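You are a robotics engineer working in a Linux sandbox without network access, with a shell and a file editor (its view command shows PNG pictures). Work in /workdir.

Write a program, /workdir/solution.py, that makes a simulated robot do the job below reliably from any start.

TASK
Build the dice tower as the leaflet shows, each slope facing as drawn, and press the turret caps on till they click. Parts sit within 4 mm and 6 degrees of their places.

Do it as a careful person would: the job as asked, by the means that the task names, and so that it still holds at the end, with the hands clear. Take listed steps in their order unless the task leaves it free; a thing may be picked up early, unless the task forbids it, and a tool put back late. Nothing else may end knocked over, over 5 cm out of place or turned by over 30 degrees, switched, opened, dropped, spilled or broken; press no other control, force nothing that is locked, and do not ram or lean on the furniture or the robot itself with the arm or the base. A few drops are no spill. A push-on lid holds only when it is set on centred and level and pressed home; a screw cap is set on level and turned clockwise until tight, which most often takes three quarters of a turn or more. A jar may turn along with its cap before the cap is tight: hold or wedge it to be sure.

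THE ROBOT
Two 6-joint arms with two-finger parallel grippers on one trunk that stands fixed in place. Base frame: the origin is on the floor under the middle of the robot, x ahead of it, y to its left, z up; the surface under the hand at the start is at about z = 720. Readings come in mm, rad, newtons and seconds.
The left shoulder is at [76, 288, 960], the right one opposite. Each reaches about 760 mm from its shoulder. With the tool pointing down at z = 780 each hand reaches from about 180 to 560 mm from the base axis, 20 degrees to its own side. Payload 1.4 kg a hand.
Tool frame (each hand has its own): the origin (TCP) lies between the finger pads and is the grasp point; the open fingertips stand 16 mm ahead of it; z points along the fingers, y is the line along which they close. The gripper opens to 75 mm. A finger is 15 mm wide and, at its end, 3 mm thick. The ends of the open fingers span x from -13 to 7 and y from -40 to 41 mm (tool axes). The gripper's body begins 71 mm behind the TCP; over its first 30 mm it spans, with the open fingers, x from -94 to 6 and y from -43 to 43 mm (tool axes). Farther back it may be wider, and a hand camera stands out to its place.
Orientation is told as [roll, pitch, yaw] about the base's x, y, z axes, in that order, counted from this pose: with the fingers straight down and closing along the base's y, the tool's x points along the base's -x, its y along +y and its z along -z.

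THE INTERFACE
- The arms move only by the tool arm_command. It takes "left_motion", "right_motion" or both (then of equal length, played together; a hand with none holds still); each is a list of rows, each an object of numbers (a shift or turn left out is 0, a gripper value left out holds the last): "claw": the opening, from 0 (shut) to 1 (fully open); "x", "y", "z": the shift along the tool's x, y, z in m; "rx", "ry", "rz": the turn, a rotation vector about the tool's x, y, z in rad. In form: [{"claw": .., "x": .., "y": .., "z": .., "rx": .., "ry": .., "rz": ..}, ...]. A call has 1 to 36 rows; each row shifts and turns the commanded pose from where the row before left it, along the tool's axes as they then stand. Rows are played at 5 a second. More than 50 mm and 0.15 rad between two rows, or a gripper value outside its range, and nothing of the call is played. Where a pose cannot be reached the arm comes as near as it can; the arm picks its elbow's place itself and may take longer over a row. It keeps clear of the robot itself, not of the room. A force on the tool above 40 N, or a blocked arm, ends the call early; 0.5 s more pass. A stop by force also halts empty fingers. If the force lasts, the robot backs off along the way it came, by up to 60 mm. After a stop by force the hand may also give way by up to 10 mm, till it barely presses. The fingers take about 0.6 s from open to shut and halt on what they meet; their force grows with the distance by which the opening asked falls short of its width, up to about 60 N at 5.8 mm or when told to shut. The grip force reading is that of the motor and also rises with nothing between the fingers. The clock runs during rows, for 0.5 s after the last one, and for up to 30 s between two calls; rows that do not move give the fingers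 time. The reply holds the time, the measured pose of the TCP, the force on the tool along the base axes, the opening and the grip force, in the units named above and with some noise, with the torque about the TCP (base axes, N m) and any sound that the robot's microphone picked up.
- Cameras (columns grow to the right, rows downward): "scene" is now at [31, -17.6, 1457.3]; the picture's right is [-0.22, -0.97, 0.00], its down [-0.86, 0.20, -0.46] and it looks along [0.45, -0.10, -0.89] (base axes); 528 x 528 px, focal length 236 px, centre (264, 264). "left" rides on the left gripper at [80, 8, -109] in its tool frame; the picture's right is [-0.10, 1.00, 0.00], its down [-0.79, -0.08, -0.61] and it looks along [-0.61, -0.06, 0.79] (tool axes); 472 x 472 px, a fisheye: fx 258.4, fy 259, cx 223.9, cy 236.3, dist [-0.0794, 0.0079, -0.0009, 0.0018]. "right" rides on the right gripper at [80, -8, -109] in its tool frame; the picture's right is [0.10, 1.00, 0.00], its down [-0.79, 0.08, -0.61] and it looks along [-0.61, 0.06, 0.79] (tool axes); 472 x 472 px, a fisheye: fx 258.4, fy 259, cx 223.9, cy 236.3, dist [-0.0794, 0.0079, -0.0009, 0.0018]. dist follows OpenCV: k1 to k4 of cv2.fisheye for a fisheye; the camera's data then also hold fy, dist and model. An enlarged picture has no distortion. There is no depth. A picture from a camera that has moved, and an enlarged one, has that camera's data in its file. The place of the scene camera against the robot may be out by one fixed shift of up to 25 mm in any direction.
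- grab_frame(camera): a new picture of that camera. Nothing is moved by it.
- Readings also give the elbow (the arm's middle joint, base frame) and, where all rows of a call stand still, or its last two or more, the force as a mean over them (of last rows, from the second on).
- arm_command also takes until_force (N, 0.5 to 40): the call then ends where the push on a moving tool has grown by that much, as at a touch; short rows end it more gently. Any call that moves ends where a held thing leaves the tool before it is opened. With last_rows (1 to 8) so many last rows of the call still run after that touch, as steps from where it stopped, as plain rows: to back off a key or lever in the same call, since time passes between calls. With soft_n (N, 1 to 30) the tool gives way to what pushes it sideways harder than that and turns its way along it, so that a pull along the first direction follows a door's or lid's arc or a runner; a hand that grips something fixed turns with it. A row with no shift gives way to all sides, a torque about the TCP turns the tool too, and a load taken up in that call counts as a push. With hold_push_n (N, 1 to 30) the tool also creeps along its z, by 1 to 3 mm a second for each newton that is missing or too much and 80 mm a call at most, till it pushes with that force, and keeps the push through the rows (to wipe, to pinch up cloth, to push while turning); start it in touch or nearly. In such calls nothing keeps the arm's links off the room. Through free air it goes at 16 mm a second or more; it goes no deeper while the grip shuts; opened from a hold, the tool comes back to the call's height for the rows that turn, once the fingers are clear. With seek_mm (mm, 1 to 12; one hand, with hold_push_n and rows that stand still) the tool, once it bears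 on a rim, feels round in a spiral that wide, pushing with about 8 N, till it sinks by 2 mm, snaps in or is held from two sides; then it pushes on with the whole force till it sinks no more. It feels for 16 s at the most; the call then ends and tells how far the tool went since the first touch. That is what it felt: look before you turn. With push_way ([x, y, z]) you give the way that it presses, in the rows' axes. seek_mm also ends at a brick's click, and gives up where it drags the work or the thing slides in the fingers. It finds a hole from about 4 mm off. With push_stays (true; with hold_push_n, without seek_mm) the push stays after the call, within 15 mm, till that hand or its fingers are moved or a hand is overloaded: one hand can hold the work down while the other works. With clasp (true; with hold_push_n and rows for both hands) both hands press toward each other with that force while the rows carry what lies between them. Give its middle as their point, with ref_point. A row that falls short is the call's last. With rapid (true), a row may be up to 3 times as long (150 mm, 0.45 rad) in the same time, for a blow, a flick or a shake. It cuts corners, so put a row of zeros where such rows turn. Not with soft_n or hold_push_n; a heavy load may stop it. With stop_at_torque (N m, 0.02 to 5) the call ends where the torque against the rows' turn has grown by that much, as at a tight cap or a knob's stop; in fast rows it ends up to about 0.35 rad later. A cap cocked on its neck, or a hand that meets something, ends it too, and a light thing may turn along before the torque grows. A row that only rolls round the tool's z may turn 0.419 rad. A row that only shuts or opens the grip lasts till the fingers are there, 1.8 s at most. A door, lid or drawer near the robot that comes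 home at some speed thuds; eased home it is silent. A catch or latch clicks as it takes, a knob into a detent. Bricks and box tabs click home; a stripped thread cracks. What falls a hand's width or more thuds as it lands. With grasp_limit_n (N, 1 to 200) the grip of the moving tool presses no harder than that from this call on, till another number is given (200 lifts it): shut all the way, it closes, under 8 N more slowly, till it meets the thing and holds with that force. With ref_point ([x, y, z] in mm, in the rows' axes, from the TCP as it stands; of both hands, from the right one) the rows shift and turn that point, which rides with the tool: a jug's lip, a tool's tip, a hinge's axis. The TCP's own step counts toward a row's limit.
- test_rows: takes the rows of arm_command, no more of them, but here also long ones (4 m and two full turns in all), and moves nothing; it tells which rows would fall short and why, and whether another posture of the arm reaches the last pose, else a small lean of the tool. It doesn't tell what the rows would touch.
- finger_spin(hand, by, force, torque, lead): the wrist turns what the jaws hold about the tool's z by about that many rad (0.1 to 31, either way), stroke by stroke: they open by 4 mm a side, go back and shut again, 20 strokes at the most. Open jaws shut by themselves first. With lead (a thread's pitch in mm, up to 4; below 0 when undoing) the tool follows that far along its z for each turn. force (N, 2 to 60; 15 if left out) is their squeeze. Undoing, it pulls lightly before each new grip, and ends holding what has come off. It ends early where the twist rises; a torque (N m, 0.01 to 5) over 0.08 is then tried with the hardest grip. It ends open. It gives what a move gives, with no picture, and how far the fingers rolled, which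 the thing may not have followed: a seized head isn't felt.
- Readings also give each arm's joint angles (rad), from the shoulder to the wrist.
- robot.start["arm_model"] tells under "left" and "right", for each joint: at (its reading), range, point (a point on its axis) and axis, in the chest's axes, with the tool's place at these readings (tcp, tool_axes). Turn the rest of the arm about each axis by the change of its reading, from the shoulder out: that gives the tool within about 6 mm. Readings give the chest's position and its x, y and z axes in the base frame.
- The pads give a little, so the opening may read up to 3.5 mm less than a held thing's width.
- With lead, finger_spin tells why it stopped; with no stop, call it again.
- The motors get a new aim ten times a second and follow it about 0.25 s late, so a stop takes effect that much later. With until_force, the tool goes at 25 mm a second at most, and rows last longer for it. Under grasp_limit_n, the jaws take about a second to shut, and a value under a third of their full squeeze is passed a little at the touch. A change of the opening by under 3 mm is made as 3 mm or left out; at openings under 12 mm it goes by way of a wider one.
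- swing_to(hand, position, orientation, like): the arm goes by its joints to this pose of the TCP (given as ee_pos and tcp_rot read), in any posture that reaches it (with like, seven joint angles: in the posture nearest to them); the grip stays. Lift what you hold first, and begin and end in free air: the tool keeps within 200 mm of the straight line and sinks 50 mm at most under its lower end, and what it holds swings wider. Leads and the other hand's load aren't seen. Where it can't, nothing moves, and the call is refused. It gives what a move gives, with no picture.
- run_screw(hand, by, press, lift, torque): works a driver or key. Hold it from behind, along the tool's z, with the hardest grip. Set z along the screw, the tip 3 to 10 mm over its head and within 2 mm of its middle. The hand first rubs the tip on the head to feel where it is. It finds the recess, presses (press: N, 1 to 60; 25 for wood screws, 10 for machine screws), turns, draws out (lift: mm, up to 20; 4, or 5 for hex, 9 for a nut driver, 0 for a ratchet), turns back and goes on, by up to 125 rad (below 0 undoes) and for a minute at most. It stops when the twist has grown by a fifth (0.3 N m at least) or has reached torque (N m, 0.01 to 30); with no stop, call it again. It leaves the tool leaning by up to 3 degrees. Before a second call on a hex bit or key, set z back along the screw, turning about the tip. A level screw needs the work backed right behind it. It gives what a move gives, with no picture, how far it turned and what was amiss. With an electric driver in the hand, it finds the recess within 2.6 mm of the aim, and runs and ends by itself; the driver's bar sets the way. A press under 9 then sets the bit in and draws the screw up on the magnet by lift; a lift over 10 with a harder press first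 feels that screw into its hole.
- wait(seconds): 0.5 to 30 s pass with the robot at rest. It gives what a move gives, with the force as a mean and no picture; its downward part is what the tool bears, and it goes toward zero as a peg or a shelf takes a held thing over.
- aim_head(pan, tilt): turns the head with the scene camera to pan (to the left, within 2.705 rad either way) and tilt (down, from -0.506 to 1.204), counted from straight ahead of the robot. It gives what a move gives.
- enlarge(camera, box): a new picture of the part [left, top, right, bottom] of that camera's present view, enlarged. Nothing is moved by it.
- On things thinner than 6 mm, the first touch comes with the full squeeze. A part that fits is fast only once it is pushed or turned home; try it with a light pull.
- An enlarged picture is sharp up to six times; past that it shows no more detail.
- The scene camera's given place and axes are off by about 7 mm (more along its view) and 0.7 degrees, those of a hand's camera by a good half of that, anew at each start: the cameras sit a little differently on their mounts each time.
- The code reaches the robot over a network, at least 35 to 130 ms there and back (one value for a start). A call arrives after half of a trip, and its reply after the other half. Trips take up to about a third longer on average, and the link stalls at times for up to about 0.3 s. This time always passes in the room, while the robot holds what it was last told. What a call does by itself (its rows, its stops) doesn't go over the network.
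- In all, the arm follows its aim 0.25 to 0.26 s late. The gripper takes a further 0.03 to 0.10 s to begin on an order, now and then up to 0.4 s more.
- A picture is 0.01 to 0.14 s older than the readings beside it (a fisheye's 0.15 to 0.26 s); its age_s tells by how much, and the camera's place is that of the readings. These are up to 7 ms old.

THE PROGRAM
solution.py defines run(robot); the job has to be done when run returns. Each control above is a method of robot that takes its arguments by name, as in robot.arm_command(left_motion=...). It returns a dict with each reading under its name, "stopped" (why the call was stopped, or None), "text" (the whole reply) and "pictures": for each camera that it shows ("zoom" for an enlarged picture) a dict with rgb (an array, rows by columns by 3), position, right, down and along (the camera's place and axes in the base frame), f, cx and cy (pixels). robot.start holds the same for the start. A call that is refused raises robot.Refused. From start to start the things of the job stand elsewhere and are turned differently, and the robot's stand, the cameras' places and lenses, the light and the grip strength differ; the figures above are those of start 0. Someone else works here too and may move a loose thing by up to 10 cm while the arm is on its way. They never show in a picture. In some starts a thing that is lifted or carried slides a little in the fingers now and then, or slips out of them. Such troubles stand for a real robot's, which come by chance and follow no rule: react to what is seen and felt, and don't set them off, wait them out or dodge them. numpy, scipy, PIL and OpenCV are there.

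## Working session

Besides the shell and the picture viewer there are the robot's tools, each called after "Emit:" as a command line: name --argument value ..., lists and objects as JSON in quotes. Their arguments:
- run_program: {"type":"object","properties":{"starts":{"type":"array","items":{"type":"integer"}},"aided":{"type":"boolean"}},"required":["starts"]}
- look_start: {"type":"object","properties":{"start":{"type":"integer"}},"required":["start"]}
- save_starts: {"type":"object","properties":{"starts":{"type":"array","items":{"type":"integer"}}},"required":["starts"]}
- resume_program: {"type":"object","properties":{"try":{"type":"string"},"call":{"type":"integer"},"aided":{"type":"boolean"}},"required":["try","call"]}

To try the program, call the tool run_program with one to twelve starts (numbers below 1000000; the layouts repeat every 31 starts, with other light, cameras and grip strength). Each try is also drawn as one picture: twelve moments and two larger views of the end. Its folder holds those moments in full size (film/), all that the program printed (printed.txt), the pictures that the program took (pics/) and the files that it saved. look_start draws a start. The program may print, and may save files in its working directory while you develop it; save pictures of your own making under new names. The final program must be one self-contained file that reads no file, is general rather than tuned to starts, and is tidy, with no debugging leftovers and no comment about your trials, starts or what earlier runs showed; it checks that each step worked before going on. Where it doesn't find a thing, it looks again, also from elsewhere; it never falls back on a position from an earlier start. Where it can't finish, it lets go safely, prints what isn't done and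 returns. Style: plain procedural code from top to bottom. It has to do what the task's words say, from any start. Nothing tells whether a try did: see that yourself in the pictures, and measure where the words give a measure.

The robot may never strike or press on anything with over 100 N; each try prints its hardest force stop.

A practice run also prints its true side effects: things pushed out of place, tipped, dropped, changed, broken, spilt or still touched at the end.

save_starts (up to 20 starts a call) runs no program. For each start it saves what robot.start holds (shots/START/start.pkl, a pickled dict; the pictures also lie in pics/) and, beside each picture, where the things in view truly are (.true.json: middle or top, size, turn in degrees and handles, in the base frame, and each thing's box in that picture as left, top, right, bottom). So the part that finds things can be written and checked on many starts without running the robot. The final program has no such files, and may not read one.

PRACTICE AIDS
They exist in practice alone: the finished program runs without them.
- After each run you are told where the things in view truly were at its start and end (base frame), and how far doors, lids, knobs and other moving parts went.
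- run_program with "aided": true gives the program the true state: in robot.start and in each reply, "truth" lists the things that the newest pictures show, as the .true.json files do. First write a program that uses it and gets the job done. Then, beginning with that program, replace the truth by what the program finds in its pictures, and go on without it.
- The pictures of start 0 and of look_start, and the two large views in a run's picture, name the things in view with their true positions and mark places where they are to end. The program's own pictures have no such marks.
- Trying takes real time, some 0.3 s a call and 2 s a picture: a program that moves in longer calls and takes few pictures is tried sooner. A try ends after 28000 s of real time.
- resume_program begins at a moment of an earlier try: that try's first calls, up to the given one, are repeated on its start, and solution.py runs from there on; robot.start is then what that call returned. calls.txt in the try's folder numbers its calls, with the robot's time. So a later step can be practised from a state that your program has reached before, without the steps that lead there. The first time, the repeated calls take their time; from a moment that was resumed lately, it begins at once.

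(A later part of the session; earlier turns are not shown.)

```bash
cd /workdir && cat src/5_room.py src/6_look.py src/7_plan.py
```

```text
# ---------------------------------------------------------------- keeping clear

MARGIN = 28.0
LEVERS = np.array([500, 500, 420, 300, 240, 140])
FINGER = KINDS["finger_b"].model
FINGER_POINTS = np.vstack([FINGER.edges[::2], FINGER.spots[:90], FINGER.corners])
HAND_BALLS = np.array([(x, y, -86, 17) for x in np.linspace(-83, -7, 6) for y in np.linspace(-33, 33, 5)]
                      + [(-44, 0, z, 37) for z in range(-125, -200, -24)]
                      + [(x, 0, -137, 17) for x in (0, 22, 44, 66)] + [(92, y, -125, 20) for y in (-9, 9)], float)
WRIST_BALLS = np.array([(-58, 0, 0, 44), (-82, 0, 0, 44), (-25, 0, -50, 36)], float)
FOREARM_BALLS = np.array([(0, 0, z, 48) for z in range(-250, 1, 50)], float)
HAND_OUTLINE = np.array([(x, 0, z, 1.0) for x, z in ((5.6, 16), (-5.3, 16), (-16.6, 4), (-72, -52), (-96, -71), (106, -111))])


def finger_things(pose, gap):
    return [new_thing(kind, pose @ shift(0, side * gap / 2)) for kind, side in (("finger_a", -1), ("finger_b", 1))]


def arm_things(arm, joints=None):
    frames = arm_frames(arm, joints_now(arm) if joints is None else joints)
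    return finger_things(frames[6], arm.gap) + [new_thing("hand", frames[6]), new_thing("wrist", frames[4])] + [
        new_thing("limb", frames[k] @ shift(0, 0, -250)) for k in (2, 3)]


def obstacles(arm):
    return [thing for thing in world.things if thing is not arm.held] + arm_things(other(arm))


def hand_balls(gap):
    """Balls that stand for the hand, as rows of place and radius in the tool's frame."""
    finger = np.c_[FINGER_POINTS + (0, gap / 2, 0), np.zeros(len(FINGER_POINTS))]
    return np.vstack([finger, finger * (1, -1, 1, 1), HAND_BALLS])


def distances(points, things, limit):
    """How far the points are from the nearest of the things, up to a limit."""
    least = np.full(points.shape[:-1], float(limit))
    for thing in things:
        shape, berth = KINDS[thing.kind].model, KINDS[thing.kind].berth
        middle = moved(thing.pose, shape.middle)
        close = np.einsum("...i,...i->...", points - middle, points - middle) < (shape.radius + berth + limit) ** 2
        if close.any():
            least[close] = np.minimum(least[close], box_distances(points[close], thing.pose, shape.boxes) - berth)
    return least


def clearance(arm, joints, gap, things, carried=None, floor=True):
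    """For each row of joint angles, how far the arm and what it carries stay from the things and the table."""
    frames, balls = arm_frames(arm, joints), hand_balls(gap)
    if carried is not None:
        shape = KINDS[carried.kind].model
        outside = moved(arm.grip, np.vstack([shape.spots[:120], shape.edges[::len(shape.edges) // 100 + 1]]))
        balls = np.vstack([balls, np.c_[outside, np.zeros(len(outside))]])
    groups = (frames[6], balls), (frames[4], WRIST_BALLS), (frames[3], FOREARM_BALLS)
    points = np.concatenate([moved(frame, some[:, :3]) for frame, some in groups], -2)
    radii = np.concatenate([some[:, 3] for _, some in groups])
    room = points[..., 2] - ground(points, 6) + (1.5 if floor else 50)
    for some, limit in ((radii == 0, MARGIN + 5), (radii > 0, 110)):
        room[:, some] = np.minimum(room[:, some], distances(points[:, some], things, limit))
    return (room - radii).min(-1)


def span(a, b):
    return length((a - b) * LEVERS)


def route(arm, goal):
    """Joint angles to go through, so that the arm comes to the goal by a short way with room to spare."""
    start, things = joints_now(arm), obstacles(arm)
    at_ends = clearance(arm, np.array([start, goal]), arm.gap, things, arm.held) - 2

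    def free(a, b):
        steps = np.linspace(a, b, int(span(a, b) / 18) + 2)
        wanted = np.minimum(np.minimum(at_ends[0] + 0.1 * span(steps, start), at_ends[1] + 0.1 * span(steps, goal)), MARGIN)
        return all((clearance(arm, steps[k::4], arm.gap, things, arm.held) >= wanted[k::4]).all()
                   for k in (2, 0, 1, 3) if k < len(steps))

    if free(start, goal):
        return [goal]
    trees, ways = [[(0.0, [start])], [(0.0, [goal])]], []
    for attempt in range(600):
        if len(ways) * attempt > 200:
            break
        share = np.clip(world.dice.uniform(-0.3, 1.3), 0, 1)
        via = start + share * (goal - start) + (world.dice.normal(size=6) * 30 - (0, 45, 20, 0, 0, 0)) * (1.5 + attempt / 40) / LEVERS
        via = np.clip(via, LOWEST + arm.offsets + 0.03, HIGHEST + arm.offsets - 0.03)
        if clearance(arm, via[None], arm.gap, things, arm.held)[0] < min(MARGIN, at_ends.min() + 5):
            continue
        reached = []
        for tree in trees:
            ranked = sorted(tree, key=lambda node: 0.6 * node[0] + span(node[1][-1], via))[:3]
            for cost, path in ranked:
                if free(path[-1], via):
                    tree.append((cost + span(path[-1], via) + 60, path + [via]))
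                    reached.append(tree[-1])
                    break
        if len(reached) == 2:
            ways.append((reached[0][0] + reached[1][0], reached[0][1][1:-1] + reached[1][1][::-1]))
    if not ways:
        raise Trouble(f"no free way for the {arm.name} arm")
    return min(ways, key=lambda way: way[0])[1]


def travel(arm, goal):
    stops = [joints_now(arm), *route(arm, goal)]
    follow(arm, np.vstack([swing(arm, a, b) for a, b in zip(stops, stops[1:])]))


def travel_to(arm, pose):
    """Travels to a pose of the tool, or to one close by."""
    goal = joints_near(arm, pose, joints_now(arm))
    if length(to_step(inverse(pose) @ tool_pose(arm, goal)) * (1, 1, 1, 60, 60, 60)) > 12:
        raise Trouble(f"the {arm.name} arm cannot reach so far")
    travel(arm, goal)


def park(arm):
    """Takes the arm out to its own side, where it hides nothing from the head."""
    rest = np.array([0.9 * arm.side, 0.3, 1.4, 1.3, 0, 0])
    if span(joints_now(arm), rest) > 60:
        travel(arm, rest)


def viewpoints(arm, point, nearest, farthest, things, room):
    """Joint angles that bring the point before the hand's camera with room around the arm, and the camera's places."""
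    count, dice = 1200, world.dice
    toward = np.arctan2(*(point - arm.root[:3, 3])[1::-1])
    sight = turn(Z, toward + dice.uniform(-1.3, 1.3, count)) @ turn(Y, dice.uniform(-1.35, -0.1, count)) @ DOWN
    eyes = point - dice.uniform(nearest, farthest, (count, 1)) * sight[:, :3, 2]
    poses = sight @ turn(Z, dice.uniform(-0.8, 0.8, count)) @ turn(Y, 0.25)
    poses[:, :3, 3] = eyes - poses[:, :3, :3] @ arm.mount[:3, 3]
    joints = joints_for(arm, poses)
    i = np.flatnonzero(leeway(arm, joints) > 0.12)[:220]
    i = i[clearance(arm, joints[i], arm.gap, things) > min(room, MARGIN)]
    i = i[(distances(moved(poses[i], HAND_BALLS[:, :3]), things, room + 40) - HAND_BALLS[:, 3]).min(-1) > room]
    return joints[i], eyes[i]


def share_in_sight(eyes, points, things):
    """For each eye, the share of the points that none of the things hide."""
    pairs = np.repeat(eyes, len(points), 0), np.tile(points, (len(eyes), 1))
    clear = np.ones(len(pairs[0]), bool)
    for thing in things:
        clear[clear] = ~hidden(KINDS[thing.kind].model.solids, *(moved(inverse(thing.pose), ends[clear]) for ends in pairs))
    return clear.reshape(len(eyes), len(points)).mean(1)


# ---------------------------------------------------------------- taking pictures

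def enlarged(camera, pose, points, radius):
    """An enlarged picture of what lies within a radius of some points, from a camera at this pose."""
    lens, local = world.lenses[camera], moved(inverse(pose), np.atleast_2d(points))
    angles = np.arctan2(length(local[:, :2]), local[:, 2])
    spread = angles * np.polyval([*lens["dist"][::-1], 1], angles ** 2) if "dist" in lens else np.tan(angles)
    places = (lens["cx"], lens["cy"]) + lens["f"] * spread[:, None] * unit(local[:, :2])
    margins, size = lens["f"] * radius / length(local)[:, None], len(lens["rgb"])
    low, high = (places - margins).min(0), (places + margins).max(0)
    half = int(np.clip((high - low).max() / 2, size / 12, size / 3))
    left, top = np.clip((low + high) / 2, half, size - half).astype(int) - half
    box = [int(left), int(top), int(left) + 2 * half, int(top) + 2 * half]
    return world.robot.enlarge(camera=camera, box=box)["pictures"]["zoom"]


def hand_view(arm, points, radius, mm=0.0, degrees=0.0):
    pose = hand_pose(arm) @ arm.mount
    return as_view(enlarged(arm.name, pose, points, radius), hinge(pose, np.atleast_2d(points).mean(0), mm, degrees))


def head_view(point, radius, mm=0.0, degrees=0.0):
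    return as_view(enlarged("scene", world.head, point, radius), hinge(world.head, point, mm, degrees))


def overview():
    """The whole table in one picture, put together from six enlarged ones."""
    places = [np.array([x, y, TABLE + 20]) for x in (330, 640) for y in (400, 0, -400)]
    tiles = [enlarged("scene", world.head, place, 0.31 * length(place - world.head[:3, 3])) for place in places]
    corners = np.array([(-tile["cx"], -tile["cy"]) for tile in tiles])
    first = corners.min(0)
    width, height = (corners.max(0) - first + len(tiles[0]["rgb"])).astype(int)
    rgb = np.zeros((height, width, 3), np.uint8)
    for tile, corner in zip(tiles, corners):
        scale = tiles[0]["f"] / tile["f"]
        place = np.c_[np.eye(2) * scale, (corner + 0.5) * scale - 0.5 - first]
        cv2.warpAffine(tile["rgb"], place, (int(width), int(height)), rgb, cv2.INTER_CUBIC, cv2.BORDER_TRANSPARENT)
    return as_view(dict(rgb=rgb, f=tiles[0]["f"], cx=-first[0], cy=-first[1]), [link(world.head)])


# ---------------------------------------------------------------- calibration

def find_mount(arm):
    """Finds where the camera sits on the hand, from its picture of the open fingers."""
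    pose = hand_pose(arm)
    picture = enlarged(arm.name, pose @ arm.mount, moved(pose, (0, 0, -15)), 75)
    view = as_view(picture, [link(arm.mount, (3, 3, 7), 0.3)])
    fingers = as_screens(finger_things(np.eye(4), arm.gap))
    search([view], fingers, view.chain[0], count=6000)
    fit([view], fingers, reaches=(3, 3, 2, 2))
    arm.mount = chained(view.chain)


def sight_base(arm, base, doubt):
    """The joint readings and the base's pose before the hand's camera, or None if it doesn't show well."""
    middle = moved(base.pose, (50, 0, 30))
    view = hand_view(arm, middle, 170)
    screens = as_screens([thing for thing in world.things if thing is not base] + finger_things(hand_pose(arm), arm.gap))
    part = body(KINDS["base"].model, hinge(base.pose, middle, 5 * doubt, doubt))
    search([view], [part], part.chain[0], screens, 9000)
    fit([view], [part], screens, (5, 4, 3, 3, 2, 2))
    return (arm, arm.reading, inverse(chained(view.chain)) @ chained(part.chain)) if part.agree > 0.55 else None


def calibrate(sightings, base, mounts):
    """Finds the joint offsets, camera mounts and place of the base that explain the sightings best."""
    first, about = base.pose, shift(50, 0, 30)
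    doubts = np.r_[np.tile([*[0.025] * 6, 0.7, 0.7, 1.2, 0.007, 0.007, 0.007], 2), 25, 25, 0.03]

    def misfit(scaled):
        values = scaled * doubts
        for arm, mount, own in zip(world.arms, mounts, values[:24].reshape(2, 12)):
            arm.offsets, arm.mount = own[:6], mount @ from_step(own[6:])
        base.pose = shift(*first[:2, 3] + values[24:26], TABLE) @ turn(Z, heading(first) + values[26])
        errors = [to_step(inverse(base.pose @ about) @ tool_pose(arm, reading + arm.offsets) @ arm.mount @ seen @ about)
                  for arm, reading, seen in sightings]
        return np.r_[(np.array(errors) / (0.7, 0.7, 0.7, 0.003, 0.003, 0.003)).ravel(), scaled]

    if np.abs(misfit(least_squares(misfit, np.zeros(len(doubts)), loss="soft_l1", f_scale=2.0).x)).max() > 18:
        raise Trouble("the sightings of the base do not agree")


def calibrate_arms(base):
    """Looks at the base from several postures of each arm, and learns from that where the hands truly are."""
    for arm in world.arms:
        find_mount(arm)
    mounts, sightings = [arm.mount for arm in world.arms], []
    for arm in world.arms:
        postures, _ = viewpoints(arm, moved(base.pose, (50, 0, 30)), 280, 420, obstacles(arm), 45)
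        apart, seen = span(postures, joints_now(arm)).max() - span(postures, joints_now(arm)), 0
        for _ in range(10):
            posture = postures[apart.argmax()]
            apart = span(postures, posture) if not seen else np.minimum(apart, span(postures, posture))
            travel(arm, posture)
            sighting = sight_base(arm, base, 3 if not seen else 1.5)
            if sighting:
                sightings.append(sighting)
                calibrate(sightings, base, mounts)
                seen += 1
            if seen == 6:
                break
        park(arm)
        if seen < 3:
            raise Trouble(f"the {arm.name} hand's camera does not find the base")


def calibrate_head(view, base, rack, base_as_seen):
    """Shifts the head's camera so that it sees the base where the hands have found it."""
    correction = shift(*base.pose[:2, 3], 0) @ turn(Z, heading(base.pose) - heading(base_as_seen)) @ shift(
        *-base_as_seen[:2, 3], TABLE - base_as_seen[2, 3])
    view.chain, rough = hinge(correction @ world.head, base.pose[:3, 3], 5, 0.8), correction @ rack.pose
    bodies = [body(KINDS["base"].model, [link(base.pose)]),
              body(KINDS["full_rack"].model, [link(shift(*rough[:2, 3], TABLE) @ turn(Z, heading(rough)), (8, 8, 0), (0, 0, 1.5))])]
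    search([view], bodies[:1], view.chain[0])
    search([view], bodies[1:], bodies[1].chain[0])
    fit([view], bodies)
    if min(item.agree for item in bodies) < 0.45:
        raise Trouble("the head does not see the base and the rack where they were")
    world.head, rack.pose = chained(view.chain), chained(bodies[1].chain)
    view.chain = [link(world.head)]


# ---------------------------------------------------------------- planning grasps

PAD = 8.0
ACROSS = {X: turn(Z, np.pi / 2), Y: np.eye(4), Z: turn(X, np.pi / 2)}


def hold(point, width, cost, across=ACROSS[Y], pad=PAD, tilts=range(0, 360, 10)):
    """A point of a part that may lie between the pads, pad ahead of the TCP, with the tool tilted by these degrees."""
    poses = shift(*point) @ across @ turn(Y, np.radians(tilts))[:, None] @ spins(2) @ shift(0, 0, -pad)
    return [Record(pose=pose, width=width, cost=cost) for pose in poses.reshape(-1, 4, 4)]


def cap_hold(askew):
    """Holds on a cap with the closing line turned by an angle from right across it toward its axis."""
    profile = np.array([(0, s * radius, z) for s in SIGNS for radius, z in CAP_PROFILE])
    along = profile @ turn(X, askew)[:3, 1]
    return hold(profile[[along.argmin(), along.argmax()]].mean(0), np.ptp(along), 7, turn(X, askew), 10.5)


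SLOPE_HOLDS = ([hold((x, 0, 26), 58, abs(x) / 60) for x in (-20, -10, 0, 10, 20)]
               + [hold((0, y, 28), 66, 3, ACROSS[X]) for y in (-23.5, 23.5)]
               + [hold((0, y, 22), 44, 3, ACROSS[Z]) for y in (-21, 21)])
PANEL_HOLDS = [hold((x, 0, z), 4, abs(x) / 50 + (z - 118) / 20) for x in (-20, 0, 20) for z in (118, 123, 127)]
HOLDS = dict(
    base=[hold((x, y, 20), 10, abs(x - 75) / 40) for x in (80, 110, 150) for y in (-57, 57)],
    ramp=SLOPE_HOLDS, chute=SLOPE_HOLDS, wall=PANEL_HOLDS, window=PANEL_HOLDS, gate=PANEL_HOLDS,
    post=([hold((0, 0, z), 18, (z - 120) / 40) for z in (120, 130, 138)]
          + [hold((2, 0, z), 18, 3 + (125 - z) / 30, pad=11) for z in (60, 125)]),
    crown=[hold((0, 52, z), 12, (z - 19) / 6) for z in (20, 22)],
    cap=([hold((0, 0, z), 22, (z - 8.5) / 6, pad=10.5, tilts=range(35, 330, 5)) for z in (8.5, 10.5)]
         + [hold((0, 0, 15.2), 30.5, 5, ACROSS[Z], 10.5, range(0, 30, 5))]
         + [cap_hold(askew) for askew in (0.25, 0.49, 0.9, 1.2)]),
    fence=[hold((x, 0, 24), 6, abs(x) / 50) for x in (-20, 0, 20)])
# How a part may be set down on its way, to be taken anew.
STAGES = dict(base=[UPRIGHT], ramp=[UPRIGHT, *SIDEWAYS], chute=[UPRIGHT, *SIDEWAYS], post=[PRONE], crown=[UPRIGHT],
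              cap=[UPRIGHT, PRONE])


def grasps_of(kind):
    """The grasps in which the hand keeps clear of the part: the tool's pose in the part's frame, a width and a cost."""
    grasps = []
    for grasp in sum(HOLDS[kind], []):
        balls = hand_balls(grasp.width + 2)
        room = box_distances(moved(grasp.pose, balls[:, :3]), np.eye(4), KINDS[kind].model.boxes) - balls[:, 3]
        if kind == "cap" or room.min() > 0.5:
            grasps.append(grasp)
    return grasps


def place_at(pose, rise, aside=(0, 0), lean=1.25, cost=0.0, step=None):
    """Where a part may lie. It comes down from rise above it, which it may reach from aside; lean limits the tool."""
    return Record(pose=pose, rise=rise, aside=aside, lean=lean, cost=cost, step=step)


def seat_place(step, base_pose):
    rise = max(step.entries[0] + 25, KINDS[step.kind].rise)
    return place_at(base_pose @ step.seat, rise, base_pose[:2, :2] @ step.aside, step.lean, step=step)


def openings(width):
    """A narrow and a wide opening of the fingers for a thing of this width."""
    return min(max(width + 8, 13), OPEN), min(width + 20, OPEN)


def tool_poses(kind, place, grasps):
    """The tool's poses at a place, for each turn of the part that looks the same and each grasp."""
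    return (place.pose @ spins(KINDS[kind].folds))[:, None] @ np.array([grasp.pose for grasp in grasps])


def grasp_costs(arm, kind, place, grasps):
    """How awkward each of those poses is for the arm; infinite where it cannot take them."""
    tools = tool_poses(kind, place, grasps)
    lean, askew = np.arccos(-tools[..., 2, 2].clip(-1, 1)), np.abs(tools[..., 2, 1])
    lowest = (tools[..., 2, :] @ HAND_OUTLINE.T).min(-1) - askew * [grasp.width / 2 + 7 for grasp in grasps]
    fit_for = (lean < place.lean) & (askew < (0.65 if kind != "cap" else 0.2)) & (lowest > ground(place.pose[:3, 3]))
    costs, extra = np.full(lean.shape, np.inf), 0
    for above in (shift(), shift(*place.aside, place.rise)):
        joints = joints_for(arm, above @ tools[fit_for])
        spare, (elbow, sideways) = leeway(arm, joints), np.nan_to_num(joints[:, [2, 4]]).T
        strained = 3 * np.exp(-spare / 0.09) + 3 * np.exp(-(elbow / 0.62) ** 3) + 0.15 * sideways ** 2
        extra = extra + np.where(spare > 0.03, strained, np.inf)
    costs[fit_for] = extra + (1.5 * (lean / place.lean) ** 2 + 6 * askew + [grasp.cost for grasp in grasps])[fit_for]
    return costs


def room_at(arm, kind, grasp, tool, rise, gap, things):
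    """The least room that the open hand has in a grasp and on the way up from it. It may brush a board's edge."""
    heights = np.r_[0, 7, np.arange(15, rise, 15), rise]
    joints = joints_for(arm, np.array([lifted(tool, height) for height in heights]))
    itself = [new_thing(kind, tool @ inverse(grasp.pose))] if kind != "cap" else []
    fingers = moved(tool, hand_balls(gap)[:2 * len(FINGER_POINTS), :3])
    if leeway(arm, joints).min() < 0 or (fingers[:, 2] < ground(fingers, 4) - 3).any():
        return -1.0
    if clearance(arm, joints[:6], gap, itself).min() < 0.8:
        return -1.0
    room = clearance(arm, joints, gap, things, floor=False).min()
    return min(room, 1.25) if (fingers[:, 2] < ground(fingers, -2)).any() else room


def odd_grasps(part):
    """The usual grasps a little turned, shifted and shallower: those that an arm can take where the part lies."""
    dice, grasps, pad = world.dice, [], shift(0, 0, 10)
    for grasp in dice.choice(world.grasps[part.kind], 12000):
        change = turn(Y, dice.uniform(-0.09, 0.09)) @ shift(dice.uniform(-3, 3), 0, dice.uniform(-3.5, 0))
        grasps.append(Record(pose=grasp.pose @ pad @ change @ inverse(pad), width=grasp.width, cost=grasp.cost))
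    costs = [grasp_costs(arm, part.kind, place_at(part.pose, part.rise), grasps) for arm in world.arms]
    return [grasp for grasp, cost in zip(grasps, np.min(costs, (0, 1))) if np.isfinite(cost)][:500]


def holder_of(part):
    return next((arm for arm in world.arms if arm.held is part), None)


def plan_hop(part, goals, stages, grasps):
    """The first hop of the easiest way to bring a part to one of the goals, perhaps by way of other places.

    Gives the arm, the grasp, the tool's pose at the start, the place to go to and the tool's pose there; or None.
    """
    holder = holder_of(part)
    grasps = grasps + ([Record(pose=inverse(holder.grip), width=holder.gap, cost=0.0)] if holder else [])
    places = [place_at(part.pose, part.rise), *goals, *stages]
    things = [thing for thing in world.things if thing is not part]
    costs = np.array([[grasp_costs(arm, part.kind, place, grasps) for arm in world.arms] for place in places], np.float32)
    checked = np.zeros(costs.shape, bool)
    costs[0] += np.array([[[1.5 * part.failures.count(arm.name)]] for arm in world.arms])
    costs += world.dice.uniform(0, min(len(part.failures), 3) * 0.6, len(grasps))
    if holder:
        costs[0], checked[0] = np.inf, True
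        costs[0, world.arms.index(holder), 0, -1] = 0
    easiest, tolls = costs.min(2), np.array([place.cost for place in places])
    for _ in range(1500):
        onward = [np.where([place in goals for place in places], tolls, np.inf)]
        carried = []
        for _ in range(4):
            carried.append((easiest + onward[-1][:, None, None]).min(0))
            onward.append((easiest + carried[-1]).min((1, 2)) + tolls + 4)
        hops = int(np.argmin([costs_left[0] for costs_left in onward]))
        if not np.isfinite(onward[hops][0]):
            break
        visits, here = [], 0
        for left in range(hops - 1, -1, -1):
            a, g = np.unravel_index((easiest[here] + carried[left]).argmin(), easiest[here].shape)
            there = (easiest[:, a, g] + onward[left]).argmin()
            visits += [(p, a, costs[p, a, :, g].argmin(), g) for p in (here, there)]
            here = there
        tools = [tool_poses(part.kind, places[p], [grasps[g]])[s, 0] for p, _, s, g in visits]
        doubtful = [(visit, tool) for visit, tool in zip(visits, tools) if not checked[visit]]
        if not doubtful:
            return world.arms[visits[0][1]], grasps[visits[0][3]], tools[0], places[visits[1][0]], tools[1]
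        for (p, a, s, g), tool in doubtful:
            room = room_at(world.arms[a], part.kind, grasps[g], tool, places[p].rise, grasps[g].width + 5, things)
            costs[p, a, s, g] += np.inf if room < 1.2 else 2.5 / (room - 0.7) + max(10 - room, 0) / 10 - 0.8
            checked[p, a, s, g], easiest[p, a, g] = True, costs[p, a, :, g].min()
    return None


def footprint(kind, poses):
    shape = KINDS[kind].model
    return moved(poses, np.vstack([shape.edges[::len(shape.edges) // 60 + 1], shape.spots[:40]])) * (1, 1, 0)


def set_on_table(kind, poses):
    """Those of the poses at which a part rests level on the table or on a board, raised to that height."""
    rim = footprint(kind, poses)
    levels = np.array([ground(rim + (x, y, 0)) for x, y in product((-9, 9), (-9, 9))])
    poses = poses.copy()
    poses[:, 2, 3] += levels.max((0, 2))
    return poses[(np.ptp(levels, axis=(0, 2)) == 0) & (depth_inside(world.table, rim).min(1) > 25)]


def free_places(part, count, rest=UPRIGHT):
    """Places where a part can rest, away from all else and from the building site."""
    dice, tries = world.dice, 1500
    poses = turn(Z, dice.uniform(-np.pi, np.pi, tries)) @ resting(part.kind, rest)
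    poses[:, :2, 3] += dice.uniform((220, -450), (600, 520), (tries, 2))
    poses = set_on_table(part.kind, poses)
    rim = footprint(part.kind, poses) + (TABLE + 14) * UP
    room = distances(rim, [thing for thing in world.things if thing is not part], 100).min(1)
    if part.kind != "base":
        room = np.minimum(room, distances(rim, [new_thing("base", world.site)], 160).min(1) - 50)
    return [place_at(poses[k], KINDS[part.kind].rise, cost=40 / room[k]) for k in np.flatnonzero(room > 16)[:count]]


def stages_for(part):
    """Places to set a part down on its way. Caps apart, one that stands upright is kept so."""
    rests = [rest for rest in STAGES.get(part.kind, []) if rest is UPRIGHT or part.kind == "cap" or part.pose[2, 2] < 0.9]
    return [place for rest in rests for place in free_places(part, 50, rest)]


def plan_for(part, goals):
    usual = world.grasps[part.kind]
    return plan_hop(part, goals, stages_for(part), usual) or plan_hop(part, goals, stages_for(part), usual + odd_grasps(part))
```

```bash
cd /workdir && cat src/8_track.py; cat tools/tail.py; cat tools/fence.py; cat tools/build.py; cat tools/show; cat tools/ins.py
```

```text
# ---------------------------------------------------------------- keeping track of the parts

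def the_base():
    return all_of("base")[0]


def built_in():
    return [thing for thing in world.things if thing.step]


def open_steps():
    return [step for step in STEPS if all(part.step is not step for part in built_in())]


def loose_parts():
    return [thing for thing in world.things
            if thing.kind in HOLDS and thing.kind != "base" and not thing.step and not holder_of(thing)]


def set_pose(part, pose):
    part.pose = pose
    if part.kind == "base":
        for thing in built_in():
            thing.pose = pose @ thing.seat


def middle_of(part):
    return moved(part.pose, KINDS[part.kind].model.middle)


def marks_on(part):
    edges = KINDS[part.kind].model.edges
    return moved(part.pose, edges[::len(edges) // 40 + 1])


def screens_besides(*parts):
    things = world.things + [thing for arm in world.arms for thing in arm_things(arm)]
    return as_screens([thing for thing in things if thing not in parts])


def find_again(view, part, mm, degrees, good=0.55, trust=0.035):
    """Looks for a part near where it was, first as lying level, then a little farther off; tells whether it is there."""
    screens, tries = screens_besides(part), [(part.pose, mm, degrees, good), (part.pose, np.multiply(3, mm), 3 * degrees, good)]
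    level = levelled(part.kind, part.pose)
    if level is not None and not part.racked:
        tries.insert(0, (level, mm, (0.6, 0.6, degrees), good + 0.1))
    for *doubts, enough in tries:
        pose, quality = identify([view], part.kind, *doubts, screens, 0.25, 1 if part.racked else trust)
        if quality > enough:
            set_pose(part, pose)
            return True
    return False


def look_at_part(arm, part, mm, degrees, trust=1.0):
    view = hand_view(arm, moved(part.pose, KINDS[part.kind].model.corners), 6 + 3 * np.max(mm))
    return find_again(view, part, mm, degrees, trust=trust)


def watch(arm, part, marks, first_eye, postures=()):
    """Brings a hand to where its camera sees the marks on a part best, and from another side than a first eye does.

    postures: those that the other arm will take, of which the first is in the picture. Tells if there is such a place.
    """
    point, working = marks.mean(0), [arm_things(other(arm), joints) for joints in postures]
    options, eyes = viewpoints(arm, point, 190, 380, sum(working, obstacles(arm)), 50)
    if len(options):
        screens = [thing for thing in sum(working[:1], world.things) if thing is not part and thing.kind not in UNSEEN]
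        worth = (share_in_sight(eyes, marks, screens) + 0.5 * length(np.cross(unit(eyes - point), unit(first_eye - point)))
                 - length(eyes - point) / 900 - span(options, joints_now(arm)) / 6000)
        travel(arm, options[worth.argmax()])
    return len(options) > 0


def look_closely(part):
    """Checks with a hand's camera a part whose pose is in doubt: it may lie nearer to the head or farther from it."""
    point, eye = middle_of(part), world.head[:3, 3]
    for arm in sorted(world.arms, key=lambda arm: length(point - arm.root[:3, 3])):
        park(other(arm))
        if watch(arm, part, marks_on(part), eye):
            view, screens = hand_view(arm, point, KINDS[part.kind].model.radius + 45), screens_besides(part)
            fits = [identify([view], part.kind, shift(*unit(eye - point) * nearer) @ part.pose, 4, 5, screens, 0.25, 0.035)
                    for nearer in (0, 14, -14, 28, -28)]
            pose, quality = max(fits, key=lambda item: item[1])
            if quality > 0.55:
                part.pose, part.sure = pose, True
                return
    world.things.remove(part)
    world.mirages.append(part)
    raise Trouble(f"the {part.kind} is not where it seemed to be")


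def search_for(view, kind, rests, good=0.55):
    """Looks for the parts of a kind that are not accounted for, resting in one of the given ways."""
    missing = sum(step.kind == kind for step in STEPS) - len(all_of(kind))
    for part in find_parts(view, kind, missing, rests, good=good) if missing > 0 else []:
        part.pose, part.sure = settled(kind, part.pose), False
        world.things.append(part)
        find_again(view, part, (3, 3, 0.5), 2)


def search_table(view):
    for kind in ("crown", "chute", "ramp", "cap", "post", "fence", "gate", "wall", "window"):
        upright, *others = KINDS[kind].rests
        for rests in ([upright, *others],) if kind == "cap" else ([upright], others):
            search_for(view, kind, rests)


def hunt(kind):
    """Looks for a lost part that may lean or lie on something: with the head, then with the hands' cameras."""
    rests, known = KINDS[kind].rests, len(all_of(kind))
    rests = [lifted(rest, height) for rest in rests for height in (0, 12, 25)] + [
        turn(axis, angle) @ rest for rest in rests for axis in (X, Y) for angle in (-0.7, -0.3, 0.3, 0.7)]
    for arm in world.arms:
        park(arm)
    search_for(overview(), kind, rests, 0.5)
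    for (x, y), arm in product(((480, 80), (330, 330), (560, 330), (260, 30)), world.arms):
        if len(all_of(kind)) > known:
            return
        park(other(arm))
        point = np.array([x, y * arm.side, TABLE])
        postures, eyes = viewpoints(arm, point, 300, 420, obstacles(arm), 50)
        if len(postures):
            travel(arm, postures[(unit(eyes - point)[:, 2] + world.dice.uniform(0, 0.3, len(eyes))).argmax()])
            search_for(hand_view(arm, point, 230), kind, rests, 0.5)
    if len(all_of(kind)) == known:
        world.mirages = []
        raise Trouble(f"a {kind} is missing")


def find_tower(view):
    """Looks over the whole table for the base with all that has been built on it."""
    base, parts = the_base(), built_in()
    pieces = [solid(moved(part.seat, piece.points), piece.paint) for part in parts for piece in KINDS[part.kind].model.solids]
    KINDS["tower"] = kind_of(model(base_pieces() + pieces, 4.0), "brown")
    known = world.things
    world.things = [thing for thing in known if thing.kind in ("rack", "leaflet")]
    found = find_parts(view, "tower", 1, [UPRIGHT], 4)
    world.things = known
    if not found:
        raise Trouble("the base is not to be seen")
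    set_pose(base, found[0].pose)


def survey():
    """With the arms out of the way, checks where everything is and looks for what has gone astray."""
    for arm in world.arms:
        park(arm)
    view = overview()
    if not holder_of(the_base()) and not find_again(view, the_base(), (3, 3, 1), 1):
        find_tower(view)
    for part in loose_parts():
        before, screens = part.pose, [thing for thing in world.things if thing is not part and thing.kind not in UNSEEN]
        if find_again(view, part, (3, 3, 1.5), 2.5, 0.5):
            if near(part.kind, before, part.pose, 7, 6):
                part.pose = before
            else:
                part.sure = part.racked = False
        elif (part.failures or not part.racked) and share_in_sight(world.head[None, :3, 3], marks_on(part), screens)[0] > 0.6:
            world.things.remove(part)
    search_table(view)


def first_survey(tilt):
    """Finds the base and the rack, calibrates the arms and the cameras on them, and finds the loose parts."""
    for arm in world.arms:
        park(arm)
    world.things = all_of("mast") + all_of("trunk")
    world.robot.aim_head(pan=0.0, tilt=tilt)
    note(world.robot.wait(seconds=0.5))
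    world.head = camera_pose(world.robot.grab_frame(camera="scene")["pictures"]["scene"])
    view = overview()
    map_table(view)
    found = [part for kind in ("base", "full_rack") for part in find_parts(view, kind, 1, [UPRIGHT], 12)]
    if len(found) < 2:
        raise Trouble("the base and the rack are not to be seen")
    base, rack = found
    base_as_seen, clutter = base.pose, new_thing("clutter", shift(0, 0, TABLE))
    world.things += [base, rack, clutter]
    calibrate_arms(base)
    view = overview()
    calibrate_head(view, base, rack, base_as_seen)
    world.things.remove(clutter)
    rack.kind = "rack"
    map_table(view)
    take_stock(view, rack)
    search_table(view)
    for part in loose_parts():
        part.sure = True


def get_bearings():
    for tilt in (1.0, 0.92, 1.08, 1.0):
        try:
            return first_survey(tilt)
        except (Trouble, ValueError) as trouble:
            print(f"Trying again: {trouble}.")
    raise Trouble("the parts are not to be seen")
import pickle, time, traceback, os
OPT = dict(m.split('=') for m in MODE if '=' in m)
D = Record(n=0, t=0.0, depth=0, trace=open('trace.txt', 'w', buffering=1), states={}, last=None, t0=time.time(), readings=[])
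def say(*a): D.trace.write('%4d %6.1f %s%s\n' % (D.n, D.t, ' ' * D.depth, ' '.join(str(x) for x in a)))
def fmt(v, k=1): return '[' + ' '.join('%.*f' % (k, x) for x in np.ravel(v)) + ']'
class Logged:
    def __init__(self, robot): self.robot = robot; self.start = robot.start; self.Refused = robot.Refused
    def __getattr__(self, name):
        def call(**kw):
            r = getattr(self.robot, name)(**kw); D.n += 1
            if 'time' in r:
                D.t = r['time']; D.last = r
                D.readings.append((D.n, name, {k: v for k, v in r.items() if k not in ('pictures', 'text', 'truth')}, [a.aim for a in getattr(world, 'arms', [])]))
                odd = {k: v for k, v in r.items() if not k.startswith(('left', 'right', 'chest', 'head', 'time', 'text', 'pictures', 'truth')) and v is not None}
                odd.update({i: l for i, l in enumerate(r['text'].split('\n')) if not l.startswith(('left_', 'right_', 'chest', 'head', 'time')) and 'joints allow' not in l and l.strip() and l not in getattr(D, 'told', ())})
                D.told = getattr(D, 'told', set()) | {l for l in odd.values() if isinstance(l, str) and not any(w in l for w in ('click', 'thud', 'sound', 'stop'))}
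                if odd: say('!!', str(odd)[:200])
            if r.get('truth'): D.truth = r['truth']; D.readings.append((D.n, 'truth', D.truth, None))
            return r
        return call
def state(*extra):
    return pickle.dumps((D.n, {k: v for k, v in world.__dict__.items() if k not in ('robot', 'lenses', 'grasps')}, extra))
def flat(x):
    if isinstance(x, Record): return ('R', {k: flat(v) for k, v in x.__dict__.items()}, id(x))
    if isinstance(x, (list, tuple)): return ('L' if isinstance(x, list) else 'T', [flat(v) for v in x])
    return ('V', x)
def unflat(x, seen):
    if x[0] == 'R':
        if x[2] not in seen: seen[x[2]] = Record(); seen[x[2]].__dict__.update({k: unflat(v, seen) for k, v in x[1].items()})
        return seen[x[2]]
    if x[0] in 'LT': return (list if x[0] == 'L' else tuple)(unflat(v, seen) for v in x[1])
    return x[1]
def snap(name, args):
    w = Record(**{k: v for k, v in world.__dict__.items() if k not in ('robot', 'lenses', 'grasps')})
    with open('states.pkl', 'ab') as f: pickle.dump((D.n, D.t, name, getattr(D, 'step', -1), flat([w, list(args)])), f)
def brief(x):
    if isinstance(x, Record):
        if hasattr(x, 'side'): return x.name
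        if hasattr(x, 'failures'): return '%s@%s' % (x.kind, fmt([*x.pose[:3, 3], np.degrees(heading(x.pose)), np.degrees(np.arccos(min(x.pose[2, 2], 1)))], 0))
        if hasattr(x, 'entries'): return 'step%d' % [i for i, s in enumerate(STEPS) if s.kind == x.kind and np.allclose(s.seat, x.seat)][0]
        if hasattr(x, 'aside'): return 'place%s' % fmt([*x.pose[:3, 3], np.degrees(heading(x.pose))], 0)
        if hasattr(x, 'width'): return 'grasp%s' % fmt([*moved(x.pose, (0, 0, PAD)), x.width], 0)
        return ''
    if isinstance(x, np.ndarray) and x.shape == (4, 4): return 'T%s' % fmt([*x[:3, 3], np.degrees(np.arccos(np.clip(-x[2, 2], -1, 1)))], 0)
    if isinstance(x, (float, np.floating)): return '%.2f' % x
    if isinstance(x, (bool, np.bool_, int, str)): return str(x)
    if isinstance(x, tuple): return ' '.join(brief(v) for v in x)
    return ''
def hook(name, before=True, after=None, keep=False):
    inner = globals()[name]
    def outer(*a, **k):
        if name == 'do_step': D.step = STEPS.index(open_steps()[0])
        if keep: snap(name, a)
        if before: say(name, brief(a), D.step if name == 'do_step' else '')
        D.depth += 1; t0 = time.process_time(); n0 = D.n; p0 = [x.pose.copy() for x in a if hasattr(x, 'failures')]
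        try: r = inner(*a, **k)
        except (Trouble, Replan, ValueError) as e:
            if not hasattr(e, 'told'): e.told = True; say('RAISE', name, repr(e), traceback.format_exc() if isinstance(e, ValueError) else '')
            raise
        finally: D.depth -= 1
        told = after and after(r, a, Record(cpu=time.process_time() - t0, calls=D.n - n0, p0=p0))
        if told not in (None, ''): say('=', name, told)
        return r
    globals()[name] = outer
def change(a, b): s = to_step(inverse(a) @ b); return fmt(b[:3, 3] - a[:3, 3]) + fmt(np.degrees(a[:3, :3] @ s[3:]))
for name in ('take', 'set_down', 'build_in', 'survey', 'back_off', 'hunt', 'look_closely', 'put_back', 'check_seat', 'find_tower', 'let_go', 'post_watch', 'hover_at', 'first_survey'): hook(name, keep=name in ('survey', 'post_watch', 'hunt', 'look_closely', 'drag', 'check_seat'))
hook('do_step', keep=True)
hook('plan_hop', False, lambda r, a, i: 'None ' + brief(a[0]) if r is None else brief(r) + ' q' + fmt(joints_for(r[0], r[2]), 2) + fmt(joints_for(r[0], r[4]), 2) + ' cpu %.1f' % i.cpu, True)
hook('line_up', False, lambda r, a, i: '%.2f in %d' % (r, i.calls))
hook('lower_to', True, lambda r, a, i: '%s h %.1f' % (r, height_over(a[1], a[0].held)))
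hook('push_on', False, lambda r, a, i: fmt(a[1]) + ' z %.1f F' % hand_pose(a[0])[2, 3] + fmt(D.last[a[0].name + '_contact_force']) + (' h %.1f' % height_over(open_steps()[0], a[0].held) if a[0].held else ''))
hook('set_fingers', False, lambda r, a, i: '%.1f -> %.1f' % (a[1], a[0].gap))
hook('route', False, lambda r, a, i: '%s %d cpu %.1f' % (a[0].name, len(r), i.cpu))
hook('sight_base', False, lambda r, a, i: bool(r))
hook('calibrate_arms', False, lambda r, a, i: ' '.join(fmt(x.offsets * 1e3, 0) for x in world.arms))
hook('search_table', False, lambda r, a, i: ' '.join(brief(t) for t in loose_parts()) + ' cpu %.1f' % i.cpu)
_identify, _fit, _follow = identify, fit, follow
def identify(*a, **k):
    r = _identify(*a, **k); D.q = getattr(D, 'q', [])[-1:] + [r[1]]; return r
def fit(views, bodies, *a, **k):
    _fit(views, bodies, *a, **k); D.fit = ' '.join('%.0f/%d' % (b.agree * 100, b.count) for b in bodies)
def follow(arm, path, *a, **k):
    r = _follow(arm, path, *a, **k)
    if OPT.get('moves'): say('.', arm.name, len(path), 'miss', fmt(hand_pose(arm)[:3, 3] - tool_pose(arm, np.array(path[-1]))[:3, 3]), fmt((joints_now(arm) - path[-1]) * 1e3, 0))
    return r
NAMES = {'dice tower base':'base','dice ramp':'ramp','dice chute':'chute','corner post':'post','wall panel':'wall','window panel':'window','gate panel':'gate','tower crown':'crown','end fence':'fence','turret cap':'cap'}
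def vs_truth(part):
    c = [np.array(t['centre']) for t in getattr(D, 'truth', []) if NAMES.get(t.get('name')) == part.kind and 'centre' in t]
    return ' vs truth ' + fmt(min((middle_of(part) - x for x in c), key=length)) if c else ''
hook('look_at_part', False, lambda r, a, i: '%s q %.2f %s tilt %.1f' % (r, D.q[-1], change(i.p0[0], a[1].pose), np.degrees(np.arccos(min(a[1].pose[2, 2], 1)))) + vs_truth(a[1]), True)
hook('find_in_fingers', False, lambda r, a, i: '%s q %.2f grip %s' % (r, D.q[-1], fmt(to_step(a[0].grip) * (1, 1, 1, 57.3, 57.3, 57.3))) + vs_truth(a[0].held), True)
hook('note_if_seated', False, lambda r, a, i: '%s %s' % (r, D.fit) if r or D.depth > 1 else '')
hook('look_at_work', False, lambda r, a, i: '%s d %s in base %s cpu %.1f' % (D.fit, change(i.p0[0], a[1].pose), fmt(to_step(inverse(the_base().pose) @ a[1].pose) * (1, 1, 1, 57.3, 57.3, 57.3)), i.cpu) + vs_truth(a[1]), True)
_run, _open_steps, _persist, _set_up, _get_bearings = run, open_steps, persist, set_up, get_bearings
D.order = eval('list(%s)' % OPT.get('steps', 'range(17)'))
def open_steps():
    left = _open_steps(); return [STEPS[k] for k in D.order if STEPS[k] in left]
def persist():
    try: _persist()
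    except Trouble as e:
        if not OPT.get('skip') or open_steps()[0].kind not in ('fence', 'cap', *PANELS): raise
        print('skipping', e); D.order.remove(STEPS.index(open_steps()[0]))
        for arm in world.arms: withdraw(arm)
def resumed(robot):
    folder, n = OPT['resume'].split(':'); folder = '/workdir/runs/' + folder
    world.lenses = pickle.load(open(folder + '/lenses.pkl', 'rb')); world.grasps = {kind: grasps_of(kind) for kind in HOLDS}; world.robot = robot
    with open(folder + '/states.pkl', 'rb') as f:
        while True:
            s = pickle.load(f)
            if s[0] == int(n) and s[2] == 'do_step': break
    world.__dict__.update(unflat(s[4], {})[0].__dict__); D.n, D.t = s[0], s[1]
    for part in built_in(): part.step = min(STEPS, key=lambda k: (k.kind != part.kind, length(k.seat[:3, 3] - part.seat[:3, 3])))
def set_up(robot):
    (resumed if 'resume' in OPT else _set_up)(robot); pickle.dump(world.lenses, open('lenses.pkl', 'wb'))
def get_bearings():
    if 'resume' not in OPT: _get_bearings()
#EXTRA
def run(robot):
    try: _run(Logged(robot))
    except Exception: print(traceback.format_exc()[-700:]); say(traceback.format_exc())
    finally:
        pickle.dump(D.readings, open('readings.pkl', 'wb')); print('calls', D.n, 'sim', D.t, 'real %.0f cpu %.0f' % (time.time() - D.t0, time.process_time()))
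_entry_pose = entry_pose; D.twist = np.eye(4)
def entry_pose(step, part, height):
    P = _entry_pose(step, part, height); return P @ D.twist if height > 17 else P
def build_in(arm, place, tool):
    part, step = arm.held, place.step; dice = np.random.default_rng(int(world.head[0, 3] * 1000) % 9999)
    travel_to(arm, shift(*place.aside, place.rise) @ tool); check_grip(arm); post_watch(arm, step)
    H = lambda: height_over(step, part); entry = 22; out = open('fence.txt', 'w', buffering=1); last = None
    for trial in range(24):
        way = trial % 4; off, yaw = (0, 0) if trial < 4 or trial % 3 == 0 else (dice.choice([-1.0, 1.0]), dice.choice([-0.012, 0, 0.012]))
        D.twist = shift(0, off) @ turn(Z, yaw)
        s = dice.choice(SIGNS)
        if way == 1: D.twist = D.twist @ shift(0, 0, 1.4) @ turn(Y, 0.025 * s)
        if way == 2: D.twist = D.twist @ shift(0, -1.2 * s, 0.4) @ turn(X, -0.13 * s)
        n0, t0 = D.n, D.t; sink = hover_at(arm, step, entry, step.within)
        rel = to_step(inverse(entry_pose(step, part, entry)) @ part.pose) * (1, 1, 1, 57.3, 57.3, 57.3)
        moved_base = to_step(inverse(last) @ the_base().pose @ shift(174)) if last is not None else np.zeros(6); last = the_base().pose @ shift(174)
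        out.write('   base moved %s grip %s\n' % (fmt(moved_base[[0, 1, 5]] * (1, 1, 57.3)), fmt(to_step(arm.grip) * (1, 1, 1, 57.3, 57.3, 57.3))))
        line = 'way %d off %+.0f yaw %+.1f hover %d calls %.0fs rel %s' % (way, off, yaw * 57.3, D.n - n0, D.t - t0, fmt(rel))
        depth = H() - entry + 5.5
        follow(arm, joints_now(arm) - np.outer(eased(3), np.eye(6)[1]) * depth / sink, free=False); line += ' peck %.1f' % H()
        enough = entry - (2.5 if way != 2 else 2.0)
        if way < 3:
            for aside in (1.5, 2.2, 2.9, 3.6):
                if H() < enough: break
                jiggle(arm, step, 2.0, aside); line += ' jig %.1f' % H()
        elif H() > enough:
            r = note(world.robot.arm_command(**{arm.name + '_motion': [{}] * 3}, hold_push_n=4, seek_mm=3, push_way=(hand_pose(arm)[:3, :3].T @ -UP).tolist()))
            line += ' seek %.1f %.0fs' % (H(), r['time'] - t0); aim_afresh(arm)
        if H() < enough:
            D.twist = np.eye(4)
            glide(arm, entry_pose(step, part, 13) @ inverse(arm.grip), 5, free=False); line += ' down %.1f' % H()
            glide(arm, entry_pose(step, part, -2) @ inverse(arm.grip), 7, free=False); line += ' %.1f' % H()
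        out.write(line + '\n'); D.twist = np.eye(4)
        glide(arm, entry_pose(step, part, entry + 10) @ inverse(arm.grip), 8, free=False)
    raise KeyError('done')
import glob,sys
def source(): return ''.join(open(f).read() for f in sorted(glob.glob('/workdir/src/[0-9]*.py')))
if __name__=='__main__':
    s=source()
    if len(sys.argv)>1: s+='\n\nMODE=%r\n'%sys.argv[1:]+open('/workdir/tools/tail.py').read().replace('#EXTRA',''.join(open('/workdir/tools/%s.py'%a[6:]).read() for a in sys.argv if a.startswith('extra=')))
    open('/workdir/solution.py','w').write(s); print(s.count('\n'),'lines')
#!/bin/bash
# show RUN a b [width]
awk -v a=$2 -v b=$3 '$1>=a && $1<=b' /workdir/runs/$1/trace.txt | grep -v '^ *[0-9]* *[0-9.]* *\. ' | grep -v "joints allow" | grep -v "= route" | sed 's/  */ /g; s/ cpu [0-9.]*//' | cut -c1-${4:-200}
import sys,glob,re,collections
S=collections.defaultdict(list)
for f in sorted(sum((glob.glob('/workdir/runs/%s*/trace.txt'%a) for a in sys.argv[1:]),[])):
    step=None; pushes=0
    for l in open(f):
        w=l.split()
        if len(w)<3: continue
        if w[2]=='lower_to': step=w[4]+'/'+w[5]; pushes=0
        if w[2:4]==['=','push_on']: pushes+=1
        if w[2:4]==['=','lower_to']: S[step].append(('ok' if not pushes else 'w') if w[4]=='True' else 'X%.0f'%float(w[6]))
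for k in sorted(S,key=lambda k:int(k[4:].split('/')[0])): print(k,' '.join(S[k]))
```

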